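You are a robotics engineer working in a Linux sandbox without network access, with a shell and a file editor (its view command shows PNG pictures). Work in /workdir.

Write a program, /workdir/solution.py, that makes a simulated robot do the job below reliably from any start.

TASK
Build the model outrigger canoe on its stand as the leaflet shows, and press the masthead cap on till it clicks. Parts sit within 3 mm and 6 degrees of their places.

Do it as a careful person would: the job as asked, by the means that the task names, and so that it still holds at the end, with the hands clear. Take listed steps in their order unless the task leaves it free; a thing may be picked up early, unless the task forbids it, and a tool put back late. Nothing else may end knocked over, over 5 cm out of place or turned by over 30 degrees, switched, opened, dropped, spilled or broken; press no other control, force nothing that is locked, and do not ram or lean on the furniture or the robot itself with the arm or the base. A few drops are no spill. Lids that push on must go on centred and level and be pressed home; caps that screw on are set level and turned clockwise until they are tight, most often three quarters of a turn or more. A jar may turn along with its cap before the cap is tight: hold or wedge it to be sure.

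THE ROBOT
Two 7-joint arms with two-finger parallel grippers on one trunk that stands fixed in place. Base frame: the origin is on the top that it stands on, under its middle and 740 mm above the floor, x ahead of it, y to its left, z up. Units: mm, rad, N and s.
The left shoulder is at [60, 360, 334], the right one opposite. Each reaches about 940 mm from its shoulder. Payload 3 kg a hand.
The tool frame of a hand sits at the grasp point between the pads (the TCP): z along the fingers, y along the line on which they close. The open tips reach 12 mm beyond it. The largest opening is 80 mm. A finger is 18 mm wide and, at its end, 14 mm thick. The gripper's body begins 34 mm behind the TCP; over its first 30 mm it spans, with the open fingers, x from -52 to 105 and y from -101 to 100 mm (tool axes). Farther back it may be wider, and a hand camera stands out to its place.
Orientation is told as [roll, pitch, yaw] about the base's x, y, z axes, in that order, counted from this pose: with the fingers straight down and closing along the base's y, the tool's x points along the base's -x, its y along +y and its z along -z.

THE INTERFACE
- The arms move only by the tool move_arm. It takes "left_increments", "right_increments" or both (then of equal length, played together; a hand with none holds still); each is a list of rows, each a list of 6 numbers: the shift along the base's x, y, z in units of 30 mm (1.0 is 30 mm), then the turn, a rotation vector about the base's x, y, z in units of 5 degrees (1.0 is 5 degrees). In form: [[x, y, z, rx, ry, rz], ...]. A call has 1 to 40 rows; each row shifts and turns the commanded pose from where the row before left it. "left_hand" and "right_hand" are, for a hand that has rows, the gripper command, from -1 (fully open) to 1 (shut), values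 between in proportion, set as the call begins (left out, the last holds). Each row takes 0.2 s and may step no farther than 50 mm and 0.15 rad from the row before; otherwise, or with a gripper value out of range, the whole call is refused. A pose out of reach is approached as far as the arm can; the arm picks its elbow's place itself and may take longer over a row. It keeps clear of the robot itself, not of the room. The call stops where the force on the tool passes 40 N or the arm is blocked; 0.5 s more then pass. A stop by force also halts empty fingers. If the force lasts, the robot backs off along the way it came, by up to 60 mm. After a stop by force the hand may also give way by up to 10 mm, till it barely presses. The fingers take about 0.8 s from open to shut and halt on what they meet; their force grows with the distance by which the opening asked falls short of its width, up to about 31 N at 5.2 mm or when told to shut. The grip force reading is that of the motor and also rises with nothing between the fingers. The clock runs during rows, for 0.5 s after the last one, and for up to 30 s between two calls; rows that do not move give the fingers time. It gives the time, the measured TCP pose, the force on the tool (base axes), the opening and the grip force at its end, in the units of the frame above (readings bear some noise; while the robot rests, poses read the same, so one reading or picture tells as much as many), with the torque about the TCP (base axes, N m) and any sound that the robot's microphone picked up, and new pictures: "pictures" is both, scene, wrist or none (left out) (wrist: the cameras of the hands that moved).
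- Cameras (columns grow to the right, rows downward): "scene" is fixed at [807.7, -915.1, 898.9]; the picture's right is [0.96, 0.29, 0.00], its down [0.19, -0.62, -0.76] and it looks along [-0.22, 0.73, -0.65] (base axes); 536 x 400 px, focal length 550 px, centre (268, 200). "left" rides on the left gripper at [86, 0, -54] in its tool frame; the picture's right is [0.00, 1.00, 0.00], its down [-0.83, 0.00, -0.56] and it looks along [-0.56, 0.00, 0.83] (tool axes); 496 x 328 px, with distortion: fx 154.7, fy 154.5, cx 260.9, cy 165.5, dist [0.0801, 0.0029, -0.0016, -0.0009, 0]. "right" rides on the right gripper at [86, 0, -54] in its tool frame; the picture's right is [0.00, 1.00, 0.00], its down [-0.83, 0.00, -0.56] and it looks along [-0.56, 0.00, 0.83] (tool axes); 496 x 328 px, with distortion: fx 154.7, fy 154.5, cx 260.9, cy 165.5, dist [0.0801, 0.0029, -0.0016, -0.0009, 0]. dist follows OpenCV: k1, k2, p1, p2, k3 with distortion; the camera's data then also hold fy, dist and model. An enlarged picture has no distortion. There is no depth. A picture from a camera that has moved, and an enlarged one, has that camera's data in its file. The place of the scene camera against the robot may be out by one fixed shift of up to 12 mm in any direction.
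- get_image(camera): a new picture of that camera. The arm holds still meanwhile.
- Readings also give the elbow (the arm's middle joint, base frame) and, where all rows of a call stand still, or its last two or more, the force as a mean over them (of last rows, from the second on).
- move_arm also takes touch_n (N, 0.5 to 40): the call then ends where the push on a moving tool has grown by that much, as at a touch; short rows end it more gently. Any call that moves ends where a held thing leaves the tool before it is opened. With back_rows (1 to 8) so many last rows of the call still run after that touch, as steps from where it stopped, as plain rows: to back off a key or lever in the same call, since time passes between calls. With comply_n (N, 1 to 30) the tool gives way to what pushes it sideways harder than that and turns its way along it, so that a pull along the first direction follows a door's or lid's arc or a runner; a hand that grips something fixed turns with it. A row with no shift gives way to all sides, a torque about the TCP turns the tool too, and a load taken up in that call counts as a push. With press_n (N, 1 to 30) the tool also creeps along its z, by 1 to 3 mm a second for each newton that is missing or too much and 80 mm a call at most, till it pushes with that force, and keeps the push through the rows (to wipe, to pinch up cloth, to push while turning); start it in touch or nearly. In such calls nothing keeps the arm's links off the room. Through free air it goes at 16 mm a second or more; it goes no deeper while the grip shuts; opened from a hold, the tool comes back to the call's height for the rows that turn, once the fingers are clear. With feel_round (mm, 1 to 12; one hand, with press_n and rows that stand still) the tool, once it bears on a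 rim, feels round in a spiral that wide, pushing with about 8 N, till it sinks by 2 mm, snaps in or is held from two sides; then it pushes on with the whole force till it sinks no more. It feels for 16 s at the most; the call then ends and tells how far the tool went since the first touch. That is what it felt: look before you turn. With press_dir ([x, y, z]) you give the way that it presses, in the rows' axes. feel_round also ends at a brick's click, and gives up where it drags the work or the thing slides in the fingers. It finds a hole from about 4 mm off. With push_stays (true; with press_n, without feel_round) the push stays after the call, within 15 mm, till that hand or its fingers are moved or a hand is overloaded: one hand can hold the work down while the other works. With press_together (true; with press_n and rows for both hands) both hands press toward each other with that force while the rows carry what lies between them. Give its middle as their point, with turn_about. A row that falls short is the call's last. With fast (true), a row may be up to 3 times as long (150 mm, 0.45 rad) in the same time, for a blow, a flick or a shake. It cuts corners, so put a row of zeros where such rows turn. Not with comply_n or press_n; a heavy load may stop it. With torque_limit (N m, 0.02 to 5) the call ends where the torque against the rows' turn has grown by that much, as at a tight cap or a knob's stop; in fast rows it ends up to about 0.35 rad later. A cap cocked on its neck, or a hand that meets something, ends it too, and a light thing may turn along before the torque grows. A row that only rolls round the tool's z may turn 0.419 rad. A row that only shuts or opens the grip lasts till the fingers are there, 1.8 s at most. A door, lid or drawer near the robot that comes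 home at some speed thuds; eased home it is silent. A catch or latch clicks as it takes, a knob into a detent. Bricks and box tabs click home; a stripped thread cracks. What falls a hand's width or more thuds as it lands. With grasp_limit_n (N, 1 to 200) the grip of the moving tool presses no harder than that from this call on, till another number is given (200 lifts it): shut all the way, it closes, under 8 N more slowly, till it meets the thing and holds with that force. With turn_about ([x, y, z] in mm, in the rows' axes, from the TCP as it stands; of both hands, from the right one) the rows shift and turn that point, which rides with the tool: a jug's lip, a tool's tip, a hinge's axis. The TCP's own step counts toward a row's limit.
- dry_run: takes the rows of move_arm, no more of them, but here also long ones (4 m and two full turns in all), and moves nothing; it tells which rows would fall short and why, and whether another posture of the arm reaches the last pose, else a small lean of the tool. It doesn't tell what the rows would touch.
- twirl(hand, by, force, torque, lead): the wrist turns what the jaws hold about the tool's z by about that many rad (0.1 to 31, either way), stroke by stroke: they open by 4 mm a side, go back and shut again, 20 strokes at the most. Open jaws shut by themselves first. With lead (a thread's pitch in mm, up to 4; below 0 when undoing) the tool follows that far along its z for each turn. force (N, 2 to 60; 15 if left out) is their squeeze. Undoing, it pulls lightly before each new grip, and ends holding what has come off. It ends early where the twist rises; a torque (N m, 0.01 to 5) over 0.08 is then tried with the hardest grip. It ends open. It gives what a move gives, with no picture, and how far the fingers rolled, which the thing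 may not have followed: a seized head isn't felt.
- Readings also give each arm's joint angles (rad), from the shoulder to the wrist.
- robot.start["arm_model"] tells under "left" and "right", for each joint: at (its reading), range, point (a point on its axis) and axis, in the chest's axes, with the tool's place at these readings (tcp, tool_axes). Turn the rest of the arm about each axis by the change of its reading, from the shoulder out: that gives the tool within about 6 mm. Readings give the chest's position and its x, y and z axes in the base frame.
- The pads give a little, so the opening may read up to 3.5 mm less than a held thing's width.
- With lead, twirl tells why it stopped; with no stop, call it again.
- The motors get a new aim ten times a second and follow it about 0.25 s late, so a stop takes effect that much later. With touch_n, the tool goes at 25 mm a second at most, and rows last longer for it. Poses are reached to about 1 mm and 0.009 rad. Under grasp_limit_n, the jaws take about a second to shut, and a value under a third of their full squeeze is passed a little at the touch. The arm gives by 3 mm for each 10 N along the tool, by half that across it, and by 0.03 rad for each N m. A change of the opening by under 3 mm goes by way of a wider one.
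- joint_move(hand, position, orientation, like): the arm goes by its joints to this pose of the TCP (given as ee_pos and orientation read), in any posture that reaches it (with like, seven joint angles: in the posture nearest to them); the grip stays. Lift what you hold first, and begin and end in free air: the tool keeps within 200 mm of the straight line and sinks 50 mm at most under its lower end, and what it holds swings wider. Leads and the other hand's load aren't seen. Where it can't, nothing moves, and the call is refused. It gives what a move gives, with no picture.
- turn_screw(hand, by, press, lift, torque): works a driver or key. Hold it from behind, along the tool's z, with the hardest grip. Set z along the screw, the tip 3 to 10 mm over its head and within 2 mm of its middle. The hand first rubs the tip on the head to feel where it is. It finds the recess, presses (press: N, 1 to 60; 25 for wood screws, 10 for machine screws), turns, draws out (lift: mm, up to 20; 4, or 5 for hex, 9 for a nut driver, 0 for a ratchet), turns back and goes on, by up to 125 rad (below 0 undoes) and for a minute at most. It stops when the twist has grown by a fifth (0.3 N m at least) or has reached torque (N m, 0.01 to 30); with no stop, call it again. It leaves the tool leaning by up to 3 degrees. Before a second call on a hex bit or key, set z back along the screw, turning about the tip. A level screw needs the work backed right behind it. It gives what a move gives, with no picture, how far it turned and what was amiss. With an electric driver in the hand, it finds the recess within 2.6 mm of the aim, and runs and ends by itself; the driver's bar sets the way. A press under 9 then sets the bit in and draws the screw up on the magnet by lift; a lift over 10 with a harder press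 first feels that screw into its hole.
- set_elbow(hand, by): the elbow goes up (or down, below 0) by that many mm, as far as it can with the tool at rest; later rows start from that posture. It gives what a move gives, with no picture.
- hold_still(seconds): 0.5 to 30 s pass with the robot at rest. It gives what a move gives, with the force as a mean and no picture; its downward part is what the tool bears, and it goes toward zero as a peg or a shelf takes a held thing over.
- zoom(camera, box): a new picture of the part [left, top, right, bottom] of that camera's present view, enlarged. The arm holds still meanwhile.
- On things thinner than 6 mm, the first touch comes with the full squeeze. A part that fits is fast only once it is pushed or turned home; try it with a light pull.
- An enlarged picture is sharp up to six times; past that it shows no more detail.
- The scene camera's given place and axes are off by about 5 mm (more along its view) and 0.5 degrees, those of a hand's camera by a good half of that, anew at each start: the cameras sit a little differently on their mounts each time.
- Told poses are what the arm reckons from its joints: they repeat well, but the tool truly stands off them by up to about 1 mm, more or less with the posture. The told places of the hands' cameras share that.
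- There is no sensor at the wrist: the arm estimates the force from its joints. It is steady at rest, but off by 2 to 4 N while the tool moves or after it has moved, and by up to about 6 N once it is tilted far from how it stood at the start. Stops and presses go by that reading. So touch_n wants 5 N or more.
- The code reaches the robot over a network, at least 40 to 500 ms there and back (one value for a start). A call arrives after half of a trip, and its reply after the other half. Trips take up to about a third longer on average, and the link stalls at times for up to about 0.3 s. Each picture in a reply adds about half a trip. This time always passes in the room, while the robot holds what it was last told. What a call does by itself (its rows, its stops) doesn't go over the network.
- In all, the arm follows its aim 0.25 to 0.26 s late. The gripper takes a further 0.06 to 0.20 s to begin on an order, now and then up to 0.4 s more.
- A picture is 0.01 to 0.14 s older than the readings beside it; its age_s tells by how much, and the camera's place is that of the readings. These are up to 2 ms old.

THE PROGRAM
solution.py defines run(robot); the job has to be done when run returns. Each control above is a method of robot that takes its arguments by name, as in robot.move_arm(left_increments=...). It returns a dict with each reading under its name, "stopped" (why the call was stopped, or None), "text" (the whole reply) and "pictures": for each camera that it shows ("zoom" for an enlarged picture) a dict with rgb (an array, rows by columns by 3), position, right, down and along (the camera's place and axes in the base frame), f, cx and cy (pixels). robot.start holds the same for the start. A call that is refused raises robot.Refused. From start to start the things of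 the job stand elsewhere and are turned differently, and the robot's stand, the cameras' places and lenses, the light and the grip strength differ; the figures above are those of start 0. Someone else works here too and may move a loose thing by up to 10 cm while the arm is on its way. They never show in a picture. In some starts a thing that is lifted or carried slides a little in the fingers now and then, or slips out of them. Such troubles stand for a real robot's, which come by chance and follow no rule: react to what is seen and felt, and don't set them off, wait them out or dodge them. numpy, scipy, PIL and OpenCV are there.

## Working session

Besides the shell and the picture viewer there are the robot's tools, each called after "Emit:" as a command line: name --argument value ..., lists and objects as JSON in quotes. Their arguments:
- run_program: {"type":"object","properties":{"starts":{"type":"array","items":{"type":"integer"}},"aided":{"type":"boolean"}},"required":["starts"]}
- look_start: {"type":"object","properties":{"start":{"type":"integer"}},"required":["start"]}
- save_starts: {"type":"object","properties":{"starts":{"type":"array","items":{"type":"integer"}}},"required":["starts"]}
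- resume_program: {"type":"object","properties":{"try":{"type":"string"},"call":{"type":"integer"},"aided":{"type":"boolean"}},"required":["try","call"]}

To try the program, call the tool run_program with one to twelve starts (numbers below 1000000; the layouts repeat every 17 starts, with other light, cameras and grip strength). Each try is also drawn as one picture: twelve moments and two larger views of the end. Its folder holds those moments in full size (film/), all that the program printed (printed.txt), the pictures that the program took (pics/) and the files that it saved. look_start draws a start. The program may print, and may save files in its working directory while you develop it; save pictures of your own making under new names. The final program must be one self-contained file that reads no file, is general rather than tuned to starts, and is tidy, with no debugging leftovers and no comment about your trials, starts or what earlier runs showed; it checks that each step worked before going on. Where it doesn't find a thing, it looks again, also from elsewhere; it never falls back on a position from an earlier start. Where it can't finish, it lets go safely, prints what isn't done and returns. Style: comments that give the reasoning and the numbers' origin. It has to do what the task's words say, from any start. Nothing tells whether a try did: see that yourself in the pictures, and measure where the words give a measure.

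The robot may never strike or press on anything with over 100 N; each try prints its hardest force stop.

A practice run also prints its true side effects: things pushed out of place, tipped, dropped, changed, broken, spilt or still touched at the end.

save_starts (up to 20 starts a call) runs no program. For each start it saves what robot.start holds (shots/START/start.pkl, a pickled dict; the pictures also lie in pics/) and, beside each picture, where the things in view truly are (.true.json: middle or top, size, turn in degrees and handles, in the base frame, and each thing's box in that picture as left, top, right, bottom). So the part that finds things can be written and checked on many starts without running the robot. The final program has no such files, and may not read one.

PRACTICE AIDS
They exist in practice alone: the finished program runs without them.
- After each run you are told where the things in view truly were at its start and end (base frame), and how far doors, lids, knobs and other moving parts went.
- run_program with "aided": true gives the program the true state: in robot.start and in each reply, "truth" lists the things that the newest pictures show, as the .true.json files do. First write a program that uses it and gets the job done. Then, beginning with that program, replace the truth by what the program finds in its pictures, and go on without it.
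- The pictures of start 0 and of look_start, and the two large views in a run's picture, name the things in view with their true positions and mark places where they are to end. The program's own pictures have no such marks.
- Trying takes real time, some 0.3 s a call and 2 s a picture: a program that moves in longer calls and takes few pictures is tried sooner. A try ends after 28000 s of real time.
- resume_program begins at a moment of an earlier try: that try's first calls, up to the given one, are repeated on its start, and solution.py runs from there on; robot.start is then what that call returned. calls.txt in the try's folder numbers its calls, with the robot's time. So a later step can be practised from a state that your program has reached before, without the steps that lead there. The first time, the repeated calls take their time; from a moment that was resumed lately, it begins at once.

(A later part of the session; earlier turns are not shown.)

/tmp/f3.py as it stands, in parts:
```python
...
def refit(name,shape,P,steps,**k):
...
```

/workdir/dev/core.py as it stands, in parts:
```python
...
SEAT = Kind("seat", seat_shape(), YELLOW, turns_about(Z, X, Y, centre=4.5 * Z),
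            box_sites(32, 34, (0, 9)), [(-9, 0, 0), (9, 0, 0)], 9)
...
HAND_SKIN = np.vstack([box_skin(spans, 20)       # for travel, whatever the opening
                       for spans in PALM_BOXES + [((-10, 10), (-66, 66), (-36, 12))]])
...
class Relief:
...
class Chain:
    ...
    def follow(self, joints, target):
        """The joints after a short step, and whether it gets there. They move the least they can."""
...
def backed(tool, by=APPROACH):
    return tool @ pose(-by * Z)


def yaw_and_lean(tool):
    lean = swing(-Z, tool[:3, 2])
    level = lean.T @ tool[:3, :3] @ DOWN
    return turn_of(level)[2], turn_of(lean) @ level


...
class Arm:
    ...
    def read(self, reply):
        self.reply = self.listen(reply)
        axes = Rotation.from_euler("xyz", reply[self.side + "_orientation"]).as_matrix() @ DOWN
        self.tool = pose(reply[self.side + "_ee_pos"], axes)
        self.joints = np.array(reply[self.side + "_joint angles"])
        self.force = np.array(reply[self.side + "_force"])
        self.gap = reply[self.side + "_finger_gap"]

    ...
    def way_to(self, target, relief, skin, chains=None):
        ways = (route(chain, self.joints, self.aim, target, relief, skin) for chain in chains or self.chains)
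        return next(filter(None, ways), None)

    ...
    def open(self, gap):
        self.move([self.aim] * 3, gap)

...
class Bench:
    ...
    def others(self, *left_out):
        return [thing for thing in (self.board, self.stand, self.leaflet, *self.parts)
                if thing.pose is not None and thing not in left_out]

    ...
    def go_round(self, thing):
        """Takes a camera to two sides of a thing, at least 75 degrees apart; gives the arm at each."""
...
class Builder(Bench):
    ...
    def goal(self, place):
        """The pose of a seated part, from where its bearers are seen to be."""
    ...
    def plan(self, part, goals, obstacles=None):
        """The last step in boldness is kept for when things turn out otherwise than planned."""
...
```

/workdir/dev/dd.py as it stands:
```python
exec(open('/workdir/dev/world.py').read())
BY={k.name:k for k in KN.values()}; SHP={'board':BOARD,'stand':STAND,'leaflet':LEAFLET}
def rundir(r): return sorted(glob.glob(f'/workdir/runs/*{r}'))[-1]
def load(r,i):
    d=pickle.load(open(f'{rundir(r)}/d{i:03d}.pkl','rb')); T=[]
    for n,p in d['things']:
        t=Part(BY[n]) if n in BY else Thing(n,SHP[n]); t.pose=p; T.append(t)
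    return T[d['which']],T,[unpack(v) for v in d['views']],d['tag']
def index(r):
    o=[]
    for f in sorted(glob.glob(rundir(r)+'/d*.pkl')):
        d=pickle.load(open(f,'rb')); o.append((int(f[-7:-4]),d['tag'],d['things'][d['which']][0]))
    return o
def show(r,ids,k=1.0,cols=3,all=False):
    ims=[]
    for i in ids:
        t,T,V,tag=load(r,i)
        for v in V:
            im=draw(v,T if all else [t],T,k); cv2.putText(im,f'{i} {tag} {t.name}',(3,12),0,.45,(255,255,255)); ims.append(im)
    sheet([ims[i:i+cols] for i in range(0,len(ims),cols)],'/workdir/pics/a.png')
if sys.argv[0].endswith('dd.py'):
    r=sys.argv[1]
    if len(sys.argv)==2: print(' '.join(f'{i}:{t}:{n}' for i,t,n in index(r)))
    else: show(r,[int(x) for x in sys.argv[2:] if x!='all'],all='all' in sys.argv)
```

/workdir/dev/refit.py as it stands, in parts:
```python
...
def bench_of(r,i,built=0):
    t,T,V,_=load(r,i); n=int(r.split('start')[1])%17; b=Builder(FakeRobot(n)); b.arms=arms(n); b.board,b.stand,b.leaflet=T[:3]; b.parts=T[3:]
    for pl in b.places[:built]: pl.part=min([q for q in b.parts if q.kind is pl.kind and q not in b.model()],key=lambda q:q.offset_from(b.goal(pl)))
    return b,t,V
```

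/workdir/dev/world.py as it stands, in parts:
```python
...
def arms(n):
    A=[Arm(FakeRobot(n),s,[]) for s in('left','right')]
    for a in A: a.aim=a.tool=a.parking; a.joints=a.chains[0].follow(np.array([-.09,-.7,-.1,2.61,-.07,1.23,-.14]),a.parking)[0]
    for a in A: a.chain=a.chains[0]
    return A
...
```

```bash
cd /workdir && cat > /tmp/t15.py <<'E'
exec(open('/workdir/dev/refit.py').read())
core.log=lambda *a:None
for r in ('019_start49','019_start40','019_start42','019_start46'):
    I=index(r); k=[i for i,t,n in I if n=='boom' and t=='inspect'][3]
    b,t,V=bench_of(r,k,5); a=b.arms[1]; R=Relief(b.others()); seat=[p for p in b.parts if p.kind is SEAT][0]
    T=V[-1].hands[0].pose; a.joints=a.way_to(T,R,HAND_SKIN).joints; a.aim=T
    def go(arm,T,gap=80,chains=None):
        w=a.way_to(T,R,HAND_SKIN,chains)
        if not w: return False
        J=[]; j=a.joints
        for p in sum(w.up+[w.across]+w.down,[]): j,_=a.chain.follow(j,p); J.append(j)
        J=np.array(J); print(r[-2:],T[:3,3].round(),round(yaw_and_lean(T)[0]),len(w.down),'j',j,'j4max %.2f j6min %.2f'%(J[:,3].max(),J[:,5].min())); a.joints=j; a.aim=T; return True
    b.go=go; list(b.go_round(seat))
    pl=b.plan(seat,b.goal(b.places[5])@SEAT.twins); go(a,backed(pl.origin@pl.grip))
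E
python3 /tmp/t15.py 2>&1 | tail -n 24 | cut -c1-170
```

```text
Traceback (most recent call last):
  File "/tmp/t15.py", line 6, in <module>
    T=V[-1].hands[0].pose; a.joints=a.way_to(T,R,HAND_SKIN).joints; a.aim=T
                                    ^^^^^^^^^^^^^^^^^^^^^^^^^^^^^^
AttributeError: 'NoneType' object has no attribute 'joints'
```

```bash
cd /workdir && wc -l src/*.py && cat src/60_bench.py
```

```text
   234 src/10_geometry.py
   140 src/20_kit.py
   145 src/22_parts.py
    40 src/25_colour.py
   293 src/30_vision.py
   165 src/35_search.py
    74 src/40_room.py
   163 src/45_chain.py
   162 src/50_arm.py
   122 src/55_plan.py
   285 src/60_bench.py
   156 src/65_carry.py
   392 src/70_build.py
  2371 total
# ----------------------------------------------------------------------------------------------
# The bench: both arms, and where everything is.
# ----------------------------------------------------------------------------------------------

FLAT = np.array([1, 1, 0.01, 0.01, 0.01, 0.25])     # spread of a big thing that lies flat, per mm

# Scores. Fits to the thing itself reach 0.75 to 0.98, fits to other edges about 0.2 to 0.5.
GLIMPSED, SEEN, CERTAIN = 0.5, 0.65, 0.88


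class Bench:
    def __init__(self, robot):
        self.sounds = []
        self.arms = [Arm(robot, side, self.sounds) for side in ("left", "right")]
        self.board, self.stand = Thing("board", BOARD), Thing("stand", STAND)
        self.leaflet = Thing("leaflet", LEAFLET)
        # Big parts come first: once they are known, their paints no longer mislead.
        self.parts = [Part(kind) for kind in (SAIL, HULL, FLOAT, FLOAT, MAST, BOOM, BOOM, RUDDER,
                                              BLOCK, TILLER, SEAT, CAP)]

    def others(self, *left_out):
        return [thing for thing in (self.board, self.stand, self.leaflet, *self.parts)
                if thing.pose is not None and thing not in left_out]

    def by_nearness(self, point):
        return sorted(self.arms, key=lambda arm: np.linalg.norm(arm.shoulder - point)
                      - 60 * (not arm.is_parked))

    # Moving about. Only one arm is out at a time, so the two never meet.

    def go(self, arm, target, gap=Arm.OPEN, chains=None):
        way = arm.way_to(target, Relief(self.others()), HAND_SKIN, chains)
        if way is None:
            return False
        for other in self.arms:
            if other is not arm and target is not arm.parking:
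                self.park(other)
        if way.up:
            arm.travel(*way.up)
        arm.travel(way.across, *way.down, gap=gap)
        return True

    def park(self, arm):
        if not arm.is_parked:
            if not self.go(arm, arm.parking):
                arm.rise(arm.parking[2, 3])
            arm.straighten()

    def park_both(self):
        for arm in self.arms:
            self.park(arm)

    # The first look round.

    def find_stand(self):
        """Finds the board with the stand on it: from the parking places, else from farther out too."""
        views = []
        bare = [[(x, y, BOARD_TOP) for x in range(-150, 151, 10)]
                for y in range(-340, 341, 10) if abs(y) > 110]
        for ahead, inward, yaw in ((0, 0, 0), (150, 150, -30), (100, 50, -90)):
            for arm in self.arms:
                lookout = pose(arm.parking[:3, 3] + (ahead, -inward * arm.outward, 0),
                               turn(yaw * arm.outward * Z) @ DOWN)
                arm.travel(line(arm.aim, lookout))
                views.append(arm.look())
            self.board.pose = find_board(views)
            self.stand.pose = self.board.pose @ STAND_ON_BOARD
            for arm, view in zip(self.arms, views[-2:]):
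                colours, inside = from_above(view, view.rgb, apply(self.board.pose, bare))
                arm.grey = view.grey = np.median(colours[inside] if inside.any() else view.rgb[0], 0)
            fit = Fit([self.board, self.stand], views[-2:], [], 8 * FLAT)
            log("board", fit.score, fit.count, self.board.pose[:3, 3])
            # The more views the colours were matched in, the less is asked of the edges.
            if fit.score > GLIMPSED - 0.03 * (len(views) - 2):
                return
        raise Trouble("the board with the stand is nowhere to be seen")

    def survey(self):
        for arm in self.arms:
            arm.rise(arm.parking[2, 3])
            arm.travel(line(arm.aim, arm.parking), gap=Arm.OPEN)
            arm.straighten()
        self.find_stand()
        views, fronts = [], []
        for arm in self.arms:
            self.park_both()
            views += self.calibrate(arm)
            arm.rise(340)       # it ends facing the leaflet, which is 265 mm high
            fronts.append(arm.look())
        Fit([self.board], views, [self.stand], 0.5 * FLAT, search=False)
        views = views + self.overview()
        for kind in dict.fromkeys(part.kind for part in self.parts):
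            for part, home in zip([p for p in self.parts if p.kind is kind], kind.homes):
                evidence = Evidence(views, self.others(part))
                part.is_measured = choose(part, [self.board.pose @ home], evidence, 1.5) > SEEN
                if not part.is_measured:
                    part.pose = None
        self.find_leaflet(fronts + [arm.look() for arm in self.arms])
        self.guess_missing(views)

    def overview(self):
        self.park_both()
        return [view for arm in self.arms for view in self.tiles(arm)]

    def take_stock(self, parts):
        """Looks whether some parts still lie where they did, since others may have moved them."""
        views = self.overview()
        for part in filter(lambda part: part.pose is not None, parts):
            # A worth of zero means hidden; well below that, other colours show in its place.
            worth = Evidence(views, self.others(part)).worth(part.shape, part.pose[None])[0]
            log("stock", part.name, worth)
            if worth < -0.05:
                part.pose, part.is_measured = None, False
        self.guess_missing(views)

    def tiles(self, arm):
        """Four pictures of the arm's half of the board and of the table round it."""
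        return [arm.look(self.board.pose[:3, 3] + box(x, np.multiply(y, arm.outward), 0))
                for x in ((-330, -50), (-80, 200)) for y in ((-20, 290), (250, 560))]

    def find_leaflet(self, views):
        """It stands just behind the board, on the robot's side, and faces it."""
        found = []
        for x, y in itertools.product((-190, -220), range(-90, 91, 30)):
            self.leaflet.pose = self.board.pose @ pose((x, y, 0))
            for mm in (12, 4):
                fit = Fit([self.leaflet], views, self.others(), mm * FLAT)
            found.append((fit.score, self.leaflet.pose))
        score, self.leaflet.pose = max(found, key=lambda match: match[0])
        log("leaflet", self.leaflet.middle, turn_of(self.leaflet.pose[:3, :3]), sorted(f[0] for f in found))
        dump("leaflet", self.leaflet, views, self)

    def calibrate(self, arm):
        """Finds how the camera truly sits on its hand, from four views of the stand.

        The stand lies level at a known height, which gives the camera's height and tilt; turning
        the hand gives its offset, and shifting the hand gives its turn."""
        views, tools, fits = [], [], []
        # 235 mm keeps the fingertips over the sail, wherever that may be.
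        for height, yaw in itertools.product((235, 275), (30, -30, -90, -150)):
            if len(views) == 4 and len(fits) >= 3:      # else it looks again from higher up
                break
            axes = turn(yaw * arm.outward * Z) @ DOWN
            tool = pose(self.stand.pose[:3, 3] * (1, 1, 0) + 30 * axes[:, 0] + height * Z, axes)
            if not views:
                arm.travel(line(arm.aim, shifted(tool, 100 * Z)))
            arm.travel(line(arm.aim, tool))
            views.append(arm.look(around(self.stand.corners, 15)))
            tools.append(arm.tool)
            both = [self.stand, self.board]
            Fit(both, views[-1:], [], (6, 6, 4, 0.4, 0.4, 1.5), self.stand.pose)
            fit = Fit(both[:1], views[-1:], both, (3, 3, 3, 1, 1, 1), self.stand.pose, search=False)
            if fit.score > 0.5:
                fits.append((arm.tool, inverse(views[-1].pose) @ self.stand.pose,
                             fit.covariance + np.diag([Fit.ARM_ERROR] * 3 + [0.06] * 3) ** 2))
        if len(fits) < 3:
            raise Trouble(f"the {arm.side} camera does not make out the stand")
        level = upright((*self.stand.pose[:2, 3], STAND_ON_BOARD[2, 3]),
                        turn_of(self.stand.pose[:3, :3])[2])

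        def unpack(x):
            return arm.mount @ pose(x[:3], turn(x[3:6])), level @ upright((*x[6:8], 0), x[8])

        def misses(x):
            mount, stand = unpack(x)
            return np.concatenate([x[:6] / (3, 3, 6, 0.4, 0.4, 0.4)] + [
                np.linalg.solve(np.linalg.cholesky(covariance), difference(tool @ mount @ seen, stand))
                for tool, seen, covariance in fits])

        x = least_squares(misses, np.zeros(9), loss="soft_l1").x
        arm.mount, self.stand.pose = unpack(x)
        log("mount", x, self.stand.pose[:3, 3], len(fits))
        self.board.pose = self.stand.pose @ inverse(STAND_ON_BOARD)
        for view, tool in zip(views, tools):
            view.pose = tool @ arm.mount
        return views

    # Looking for one part.

    def leads(self, part, views):
        """Poses near which the views suggest the part, the likeliest first."""
        evidence, relief = Evidence(views, self.others(part)), Relief(self.others(part))
        spots = evidence.spots(part.kind, relief, self.board.pose[:2, 3] - (80, 0), (300, 620), 4)
        matches = [ways_to_lie(part.kind, spot, evidence)[0] for spot in spots]
        log("leads", part.name, [(worth, apply(where, part.shape.middle)) for worth, where in matches])
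        return [where for worth, where in sorted(matches, key=lambda m: -m[0]) if worth > 0.05]

    def guess_missing(self, views):
        """A first idea of where the loose parts are, so that the arms keep clear of them."""
        for part in self.parts:
            if part.pose is None:
                part.pose = next(iter(self.leads(part, views)), None)

    def vantages(self, arm, thing):
        """Tool poses from which the camera sees a thing, the best first."""
        relief, others = Relief(self.others()), self.others(thing)
        points, normals, _ = thing.shape.skin(160)
        points, normals = apply(thing.pose, points), normals @ thing.pose[:3, :3].T
        options = []
        for yaw, far in itertools.product(range(0, 360, 30), (0, 50, 120, 200)):
            axes = turn(yaw * Z) @ DOWN
            # 25 degrees off plumb is well clear of the fingers, which begin at 50.
            distance = far + 140 + thing.shape.radius / 2
            eye = thing.middle + distance * (turn(25 * axes[:, 1]).T @ Z)
            tool = pose(eye - axes @ arm.mount[:3, 3], axes)
            if relief.room(apply(tool, HAND_SKIN), 2 * TRAVEL_MARGIN) > 0:
                sights = (points - eye)[((points - eye) * normals).sum(1) < 0]
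                fingers = Thing("fingers", fingers_shape(Arm.OPEN), tool)
                hidden = cast(others + [fingers], eye, unit(sights))[0] < np.linalg.norm(sights, axis=1) - 3
                options.append((3 * hidden.mean() + far / 150 + angle(axes[:, 0], arm.aim[:3, 0]) / 300, tool))
        return [tool for _, tool in sorted(options, key=lambda option: option[0])]

    def go_round(self, thing):
        """Takes a camera to two sides of a thing, at least 75 degrees apart; gives the arm at each."""
        arm, first = self.by_nearness(thing.middle)[0], None
        for _ in range(2):
            for chain, tool in itertools.product(arm.chains, self.vantages(arm, thing)):
                if (first is None or angle(tool[:3, 0], first) > 75) and self.go(arm, tool, chains=[chain]):
                    first = tool[:3, 0]
                    yield arm
                    break

    def make_out(self, part):
        """Fits a part to its close views: as last seen, else swung round, lying flat or leaning."""
        evidence, relief = Evidence(part.views, self.others(part)), Relief(self.others(part))
        spot = next(evidence.spots(part.kind, relief, part.middle[:2], (25, 25), 1))
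        score = choose(part, [part.pose], evidence, 2)
        if score < SEEN and part.kind is SAIL:      # on its post or on the mast
            swung = pose(part.pose[:3, 3]) @ ROUND @ pose(rotation=part.pose[:3, :3])
            score = choose(part, [part.pose, swung[evidence.worth(part.shape, swung).argmax()]], evidence, 5)
        for may_lean in (False, True):
            if score < CERTAIN:
                matches = ways_to_lie(part.kind, spot, evidence, may_lean)[:10]
                guesses = [where for worth, where in matches if worth > max(0.0, matches[0][0] - 0.2)]
                choose(part, [part.pose] + guesses, evidence, 3)
                score = choose(part, [part.pose], evidence, 1.5)
        return score

    def inspect(self, part):
        """Looks closely at where a part is thought to be. Tells whether it is there."""
        before = part.pose
        for _ in range(2):
            aimed_at = part.middle
            part.views = [arm.look(around(part.corners, 22)) for arm in self.go_round(part)]
            score = self.make_out(part) if part.views else 0
            log("inspect", part.name, score, part.middle, part.pose[:3, 2], turn_of(part.pose[:3, :3]))
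            dump("inspect", part, part.views, self)
            # If it lies well off the aim, the pictures may have cut some of it off.
            if not GLIMPSED < score < CERTAIN or np.linalg.norm(part.middle - aimed_at) < 15:
                break
        part.is_measured = score >= SEEN
        if not part.is_measured:
            part.pose = before
        return part.is_measured

    def sweeps(self, last_seen):
        """Sets of pictures in which to look for a part: from here, from afar, then from all round."""
        for arm in self.arms:
            if not arm.is_parked and last_seen is not None:
                arm.rise(240)
                yield [arm.look(around(last_seen, 150) * (1, 1, 0))]
        yield self.overview()
        for arm in self.arms:
            for x, y, yaw in ((60, 100, -150), (60, 400, -150), (-60, 200, 70)):
                place = self.board.pose[:3, 3] + (x, y * arm.outward, 330)
                if self.go(arm, pose(place, turn(yaw * arm.outward * Z) @ DOWN)):
                    yield self.tiles(arm)

    def locate(self, part):
        """Makes sure where a part is now, searching farther and farther if it has moved."""
        last_seen = None if part.pose is None else part.middle
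        if last_seen is not None and self.inspect(part):
            return
        tried = []
        for views in self.sweeps(last_seen):
            for lead in self.leads(part, views)[:3]:
                part.pose, part.is_measured = lead, False
                if sum(np.linalg.norm(part.middle - other) < 12 for other in tried) < 2:
                    tried.append(part.middle)
                    if self.inspect(part):
                        return
        part.pose = None
        raise Trouble(f"the {part.name} is nowhere to be seen")
```

```bash
cd /workdir && cat src/65_carry.py src/50_arm.py
```

```text
# ----------------------------------------------------------------------------------------------
# Handling one part.
# ----------------------------------------------------------------------------------------------

TOUCH = 12.0        # N; the arm's force reading is off by up to 6 N, and this harms no part
HOVER = 14.0        # mm between a carried part and whatever it is to go on or into


class Carry:
    """One part, from the moment the hand comes for it until the hand has let go."""

    def __init__(self, bench, part, plan):
        self.bench, self.part, self.plan, self.arm = bench, part, plan, plan.arm
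        self.held = None        # the part's pose in the tool frame, while it is between the pads

    def relief(self):
        return Relief(self.bench.others(self.part))

    def check(self, stopped=None):
        """Follows the part after a move, and passes on why that move was stopped."""
        part = self.part
        if stopped:
            self.arm.settle()
        part.pose = self.arm.tool @ self.held
        if self.arm.gap < 1.5:
            fall = self.relief().room(apply(part.pose, part.shape.skin(160)[0]), 0)
            part.pose, part.is_measured, self.held = shifted(part.pose, -max(fall, 0) * Z), False, None
            raise Dropped(f"the {part.name} has slipped out of the fingers")
        return stopped

    def move_to(self, tool, step, **options):
        return self.check(self.arm.move(line(self.arm.aim, tool, step), **options))

    def grip(self):
        arm, part, plan, bench = self.arm, self.part, self.plan, self.bench
        part.pose = plan.origin
        if not bench.go(arm, backed(part.pose @ plan.grip), plan.pick_gap):
            raise Trouble(f"there is no way to the {part.name}")
        view = arm.look(around(part.corners, 6))
        fit = Fit([part], [view], bench.others(), slack(part.shape, 1))
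        log("ready", fit.score, fit.count, fit.change)
        has_moved = fit.score < GLIMPSED or np.abs(fit.change[:3]).max() > 4
        fit.undo()
        dump("ready", part, [view], bench)
        if has_moved:
            raise Trouble(f"the {part.name} is no longer where it was")
        Fit([part], part.views + [view], bench.others(), slack(part.shape, 1), search=False)
        part.pose = part.kind.twin_of(part.pose, plan.origin)
        grasp = part.pose @ plan.grip
        part.misses.append(grasp)
        stopped = arm.ease_to(grasp, -20 * grasp[:3, 2], touch_n=TOUCH)
        if stopped and np.linalg.norm(difference(grasp, arm.tool)[:3]) > 2:
            log("met", difference(grasp, arm.tool), arm.force)
            arm.move(line(arm.aim, backed(arm.aim), 5))
            raise Trouble(f"the fingers met something on their way to the {part.name}")
        arm.move([arm.aim] * 4, gap=0)
        log("gripped", arm.gap, plan.width, difference(grasp, arm.tool), arm.force)
        if not -3.5 < arm.gap - plan.width < 2:     # the pads give by up to 3.5 mm
            gap = arm.gap
            arm.open(plan.pick_gap)
            raise Trouble(f"the fingers shut to {gap:.0f} mm on the {part.name}")
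        # The pads centre and square the part; along them it stays as it lay.
        off = difference(grasp, arm.tool) * (1, 0, 1, 0, 1, 0)
        self.held = inverse(plan.grip @ pose(off[:3], turn(off[3:])))

    def lift(self):
        if self.move_to(shifted(self.arm.aim, self.part.kind.lift * Z), 4):
            raise Trouble(f"the {self.part.name} does not come free")
        self.part.misses, self.part.was_lifted = [], True
        self.look_at_part()

    def look_at_part(self):
        """Measures how the part sits in the hand: it may have slid or swung between the pads."""
        arm, part = self.arm, self.part
        arm.settle()
        self.check()
        if self.held[0, :3] @ unit(part.kind.blind) > 0.5:      # end on, it shows too few edges
            return
        views = [arm.look(around(part.corners, 5))]
        if part.kind in (MAST, SAIL):       # their keys are small beside the whole
            views.append(arm.look(around(apply(part.pose, part.kind.keys), 25)))
        fits = []
        # A slide along the line of sight hardly shows, so the longer one is the better it has to fit.
        for mm, handicap in ((1, 0), (1, 0.03), (4, 0.1), (9, 0.12)):
            spread = (mm, 0.4, mm, 0.7, 2.5 * mm, 0.7 * np.sqrt(mm))
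            fit = Fit([part], views, self.bench.others(), spread, arm.tool @ pose(PAD_MIDDLE * Z),
                      search=handicap > 0)
            if mm == 1 or fit.score > SEEN:
                fits.append((fit.score - handicap, fit.count, part.pose))
            if not handicap or fit.score - handicap > fits[0][0]: log("in hand", mm, fit.score, fit.count, fit.change, arm.gap)
            fit.undo()
            if fit.score > CERTAIN:
                break
        score, count, where = max(fits, key=lambda fit: fit[0])
        dump("hand", part, views, self.bench)
        if score >= GLIMPSED:
            part.pose, self.held = where, inverse(arm.tool) @ where
        elif count > 25:        # with fewer points in sight, a poor score tells nothing
            raise Trouble(f"the {part.name} does not sit squarely between the pads")

    def tool_for(self, goal):
        """The tool pose that brings the part to goal, turned as it was planned."""
        return self.part.kind.twin_of(goal, self.plan.goal) @ inverse(self.held)

    def travel(self, *legs):
        stopped = self.check(self.arm.move(with_pauses(*legs)))
        if stopped:
            raise Trouble(f"carrying the {self.part.name} was stopped: {stopped}")

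    def cross_to(self, tool):
        """Goes all the way to a pose but for the legs that lead down to it, and gives those."""
        way = self.arm.way_to(tool, self.relief(), laden_skin(self.part.shape, self.held))
        if way is None:
            raise Trouble(f"there is no way to carry the {self.part.name}")
        self.travel(*way.up, way.across)
        return way.down

    def bring_over(self, goal, height):
        """Carries the part to a height over goal, and makes sure that the hand has room there."""
        self.cross_to(shifted(self.tool_for(goal), height * Z))
        self.look_at_part()
        tool = self.tool_for(goal)
        hand = np.vstack([finger_skin(self.plan.width), PALM_SKIN])
        if self.relief().room(apply(tool, hand), 0) < -1.5:
            raise Trouble(f"the {self.part.name} has slid so far that the hand would not fit")
        if self.move_to(shifted(tool, height * Z), 10):
            raise Trouble(f"the {self.part.name} met something on its way down")

    def set_down(self, tool):
        """Lowers the part to 2 mm under where it should bear; the arm gives that much at 7 N."""
        under_tips = self.relief().room(apply(tool, finger_skin(self.plan.width)), FINGER_MARGIN)
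        if not self.check(self.arm.ease_to(shifted(tool, 8 * Z), 8 * Z, touch_n=TOUCH)):
            self.move_to(shifted(self.arm.aim, -(8 + np.clip(under_tips, -1, 2)) * Z), 1.5, touch_n=TOUCH)
        self.let_go()

    def put_back(self):
        tool = self.plan.origin @ inverse(self.held)
        if np.linalg.norm((tool - self.arm.tool)[:2, 3]) > 3:
            self.travel(*self.cross_to(shifted(tool, 30 * Z)))
            self.check(self.arm.ease_to(shifted(tool, 22 * Z), 8 * Z, touch_n=TOUCH))
        self.set_down(tool)

    def put_down(self):
        lowest = self.part.corners[:, 2].min()
        self.move_to(shifted(self.arm.aim, -lowest * Z), 3, touch_n=TOUCH / 2)
        self.let_go()

    def let_go(self):
        """Takes the push off first, lest the hand spring down as the fingers open."""
        arm = self.arm
        self.move_to(shifted(arm.aim, max(0, (arm.tool - arm.aim)[2, 3] - 1) * Z), 3)
        arm.open(self.plan.width + LEAST_PLAY)
        self.held = None
        arm.move(line(arm.aim, backed(arm.aim), 5), gap=self.plan.put_gap)


# ----------------------------------------------------------------------------------------------
# One arm with its hand and camera.
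# ----------------------------------------------------------------------------------------------

class Trouble(Exception):
    """Something did not go as planned; the message says what was seen or felt."""


class Dropped(Trouble):
    """A part has fallen, and may have knocked others."""


@contextlib.contextmanager
def reported():
    """Prints any trouble and goes on."""
    try:
        yield
    except Trouble as trouble:
        print(trouble)
        log("TROUBLE", trouble)


def with_pauses(*legs):
    """The arm lags by a row and a half, so it waits for two at the end of each leg."""
    return [tool for leg in legs for tool in leg + leg[-1:] * 2]


class Arm:
    OPEN = 80.0

    def __init__(self, robot, side, sounds):
        self.robot, self.side = robot, side
        self.sounds = sounds                # all that the microphone has picked up, word by word
        start = robot.start
        chest = pose(start["chest position"], np.transpose(start["chest axes"]))
        # The full margins are given up, step by step, only where there is no way with them.
        self.chains = [Chain(start["arm_model"][side], chest, caution) for caution in (1, 0.6, 0.3)]
        self.shoulder = self.chains[0].points[0]
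        self.read(start)
        self.aim = self.tool                # rows count from the last aim, not from the tool
        self.lens = start["pictures"][side]
        self.mount = inverse(self.tool) @ told_pose(self.lens)
        self.grey = None                    # the board's colour in this camera
        self.station = None                 # stands for the present pose once the arm is at rest
        # Out of the other arm's way, and higher than anything on the table.
        self.outward = np.sign(self.shoulder[1])
        self.parking = pose(self.shoulder * (1, 1, 0) + (330, 70 * self.outward, 370), DOWN)
        self.is_parked = False

    def listen(self, reply):
        self.sounds += re.findall(r"\w+", str(reply.get("heard") or ""))
        log_reply(reply)
        return reply

    def read(self, reply):
        self.reply = self.listen(reply)
        axes = Rotation.from_euler("xyz", reply[self.side + "_orientation"]).as_matrix() @ DOWN
        self.tool = pose(reply[self.side + "_ee_pos"], axes)
        self.joints = np.array(reply[self.side + "_joint angles"])
        self.force = np.array(reply[self.side + "_force"])
        self.gap = reply[self.side + "_finger_gap"]

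    def call(self, control, **arguments):
        try:
            self.read(control(**arguments))
        except self.robot.Refused as refusal:
            raise Trouble(f"the {self.side} arm refused: {refusal}") from refusal

    def move(self, path, gap=None, **options):
        """Goes through the poses of path, one a row. Gives why it was stopped, or None."""
        self.station, self.is_parked = None, False
        if gap is not None:
            options[self.side + "_hand"] = float(np.clip(1 - 2 * gap / self.OPEN, -1, 1))
        for first in range(0, len(path), 40):
            aims = [self.aim, *path[first:first + 40]]
            rows = [np.r_[(b - a)[:3, 3] / 30, turn_of(b[:3, :3] @ a[:3, :3].T) / 5].tolist()
                    for a, b in zip(aims, aims[1:])]
            self.call(self.robot.move_arm, **{self.side + "_increments": rows}, **options)
            if self.reply["stopped"] or "press_n" in options:   # either one shifts the robot's aim
                self.aim = self.tool
                return self.reply["stopped"]
            self.aim = aims[-1]
        return None

    def way_to(self, target, relief, skin, chains=None):
        ways = (route(chain, self.joints, self.aim, target, relief, skin) for chain in chains or self.chains)
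        return next(filter(None, ways), None)

    def travel(self, *legs, gap=None):
        """Moves through free air."""
        stopped = self.move(with_pauses(*legs), gap)
        miss = np.linalg.norm((self.aim - self.tool)[:3, 3])
        if stopped or miss > 12:
            self.aim = self.tool
            raise Trouble(f"the {self.side} arm did not arrive: {stopped or f'{miss:.0f} mm short'}")

    def ease_to(self, target, start, **options):
        """Comes to target in stages, from start mm (a vector) beside it.

        Friction leaves the tool up to 2.5 mm off its aim, and by much the same as long as it keeps
        going one way. So each stage aims off by what the stage before it missed."""
        lead = np.eye(4)
        for share in (1, 0.6, 0.3, 0):
            path = line(self.aim, shifted(target, share * start) @ lead, 5)
            stopped = self.move(path + path[-1:], **options)
            if stopped:
                return stopped
            lead = inverse(self.tool) @ self.aim
        log("  eased", (self.tool - target)[:3, 3], difference(target, self.tool)[3:], (self.aim - self.tool)[:3, 3])
        return None

    def open(self, gap):
        self.move([self.aim] * 3, gap)

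    def settle(self):
        """The arm creeps on for a second or so after a move; pictures need it at rest."""
        for _ in range(0 if self.station else 5):
            before = self.tool
            self.read(self.robot.hold_still(seconds=0.5))
            if np.abs(difference(before, self.tool)).max() < 0.25:
                break
        self.station = self.station or object()

    def rise(self, height):
        """Goes straight up to a height, or as far toward it as the arm reaches."""
        if self.aim[2, 3] < height:
            with contextlib.suppress(Trouble):
                self.travel(line(self.aim, shifted(self.aim, (height - self.aim[2, 3]) * Z)))

    def straighten(self):
        """Undoes the twist that the upper arm and forearm gather from move to move."""
        like = self.joints * (0, 1, 0, 1, 0, 1, 0)
        self.call(self.robot.joint_move, hand=self.side, position=self.parking[:3, 3].tolist(),
                  orientation=[0, 0, 0], like=like.tolist())
        self.aim, self.station, self.is_parked = self.parking, None, True

    def look(self, points=None, load=None):
        """A picture that is enlarged as far as it can be with these points in it."""
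        self.settle()
        where = self.tool @ self.mount
        size = np.array(self.lens["rgb"].shape[1::-1], float)
        low, span = np.zeros(2), size
        if points is not None:
            local = apply(inverse(where), points)
            slopes = np.clip(local[:, :2] / np.maximum(local[:, 2:], 1), -2, 2)
            slopes *= 1 + self.lens.get("dist", [0])[0] * (slopes ** 2).sum(1, keepdims=True)
            pixels = np.clip(slopes * self.lens["f"] + (self.lens["cx"], self.lens["cy"]), 0, size)
            span = size * np.clip((np.ptp(pixels, axis=0) / size).max(), 1 / 6, 1)
            low = np.clip((pixels.min(0) + pixels.max(0) - span) / 2, 0, size - span)
        corners = np.r_[low, low + span].round().tolist()
        reply = self.listen(self.robot.zoom(camera=self.side, box=corners))
        hand = [Thing("fingers", fingers_shape(round(self.gap)), self.tool)]
        if load:
            hand.append(Thing(load.name, load.shape, load.pose))
        return View(reply["pictures"]["zoom"], where, self.grey, hand, self.station)


def around(points, margin):
    """The points, each moved by margin along and against every axis."""
    return (np.reshape(points, (-1, 1, 3)) + margin * np.vstack([np.eye(3), -np.eye(3)])).reshape(-1, 3)
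```

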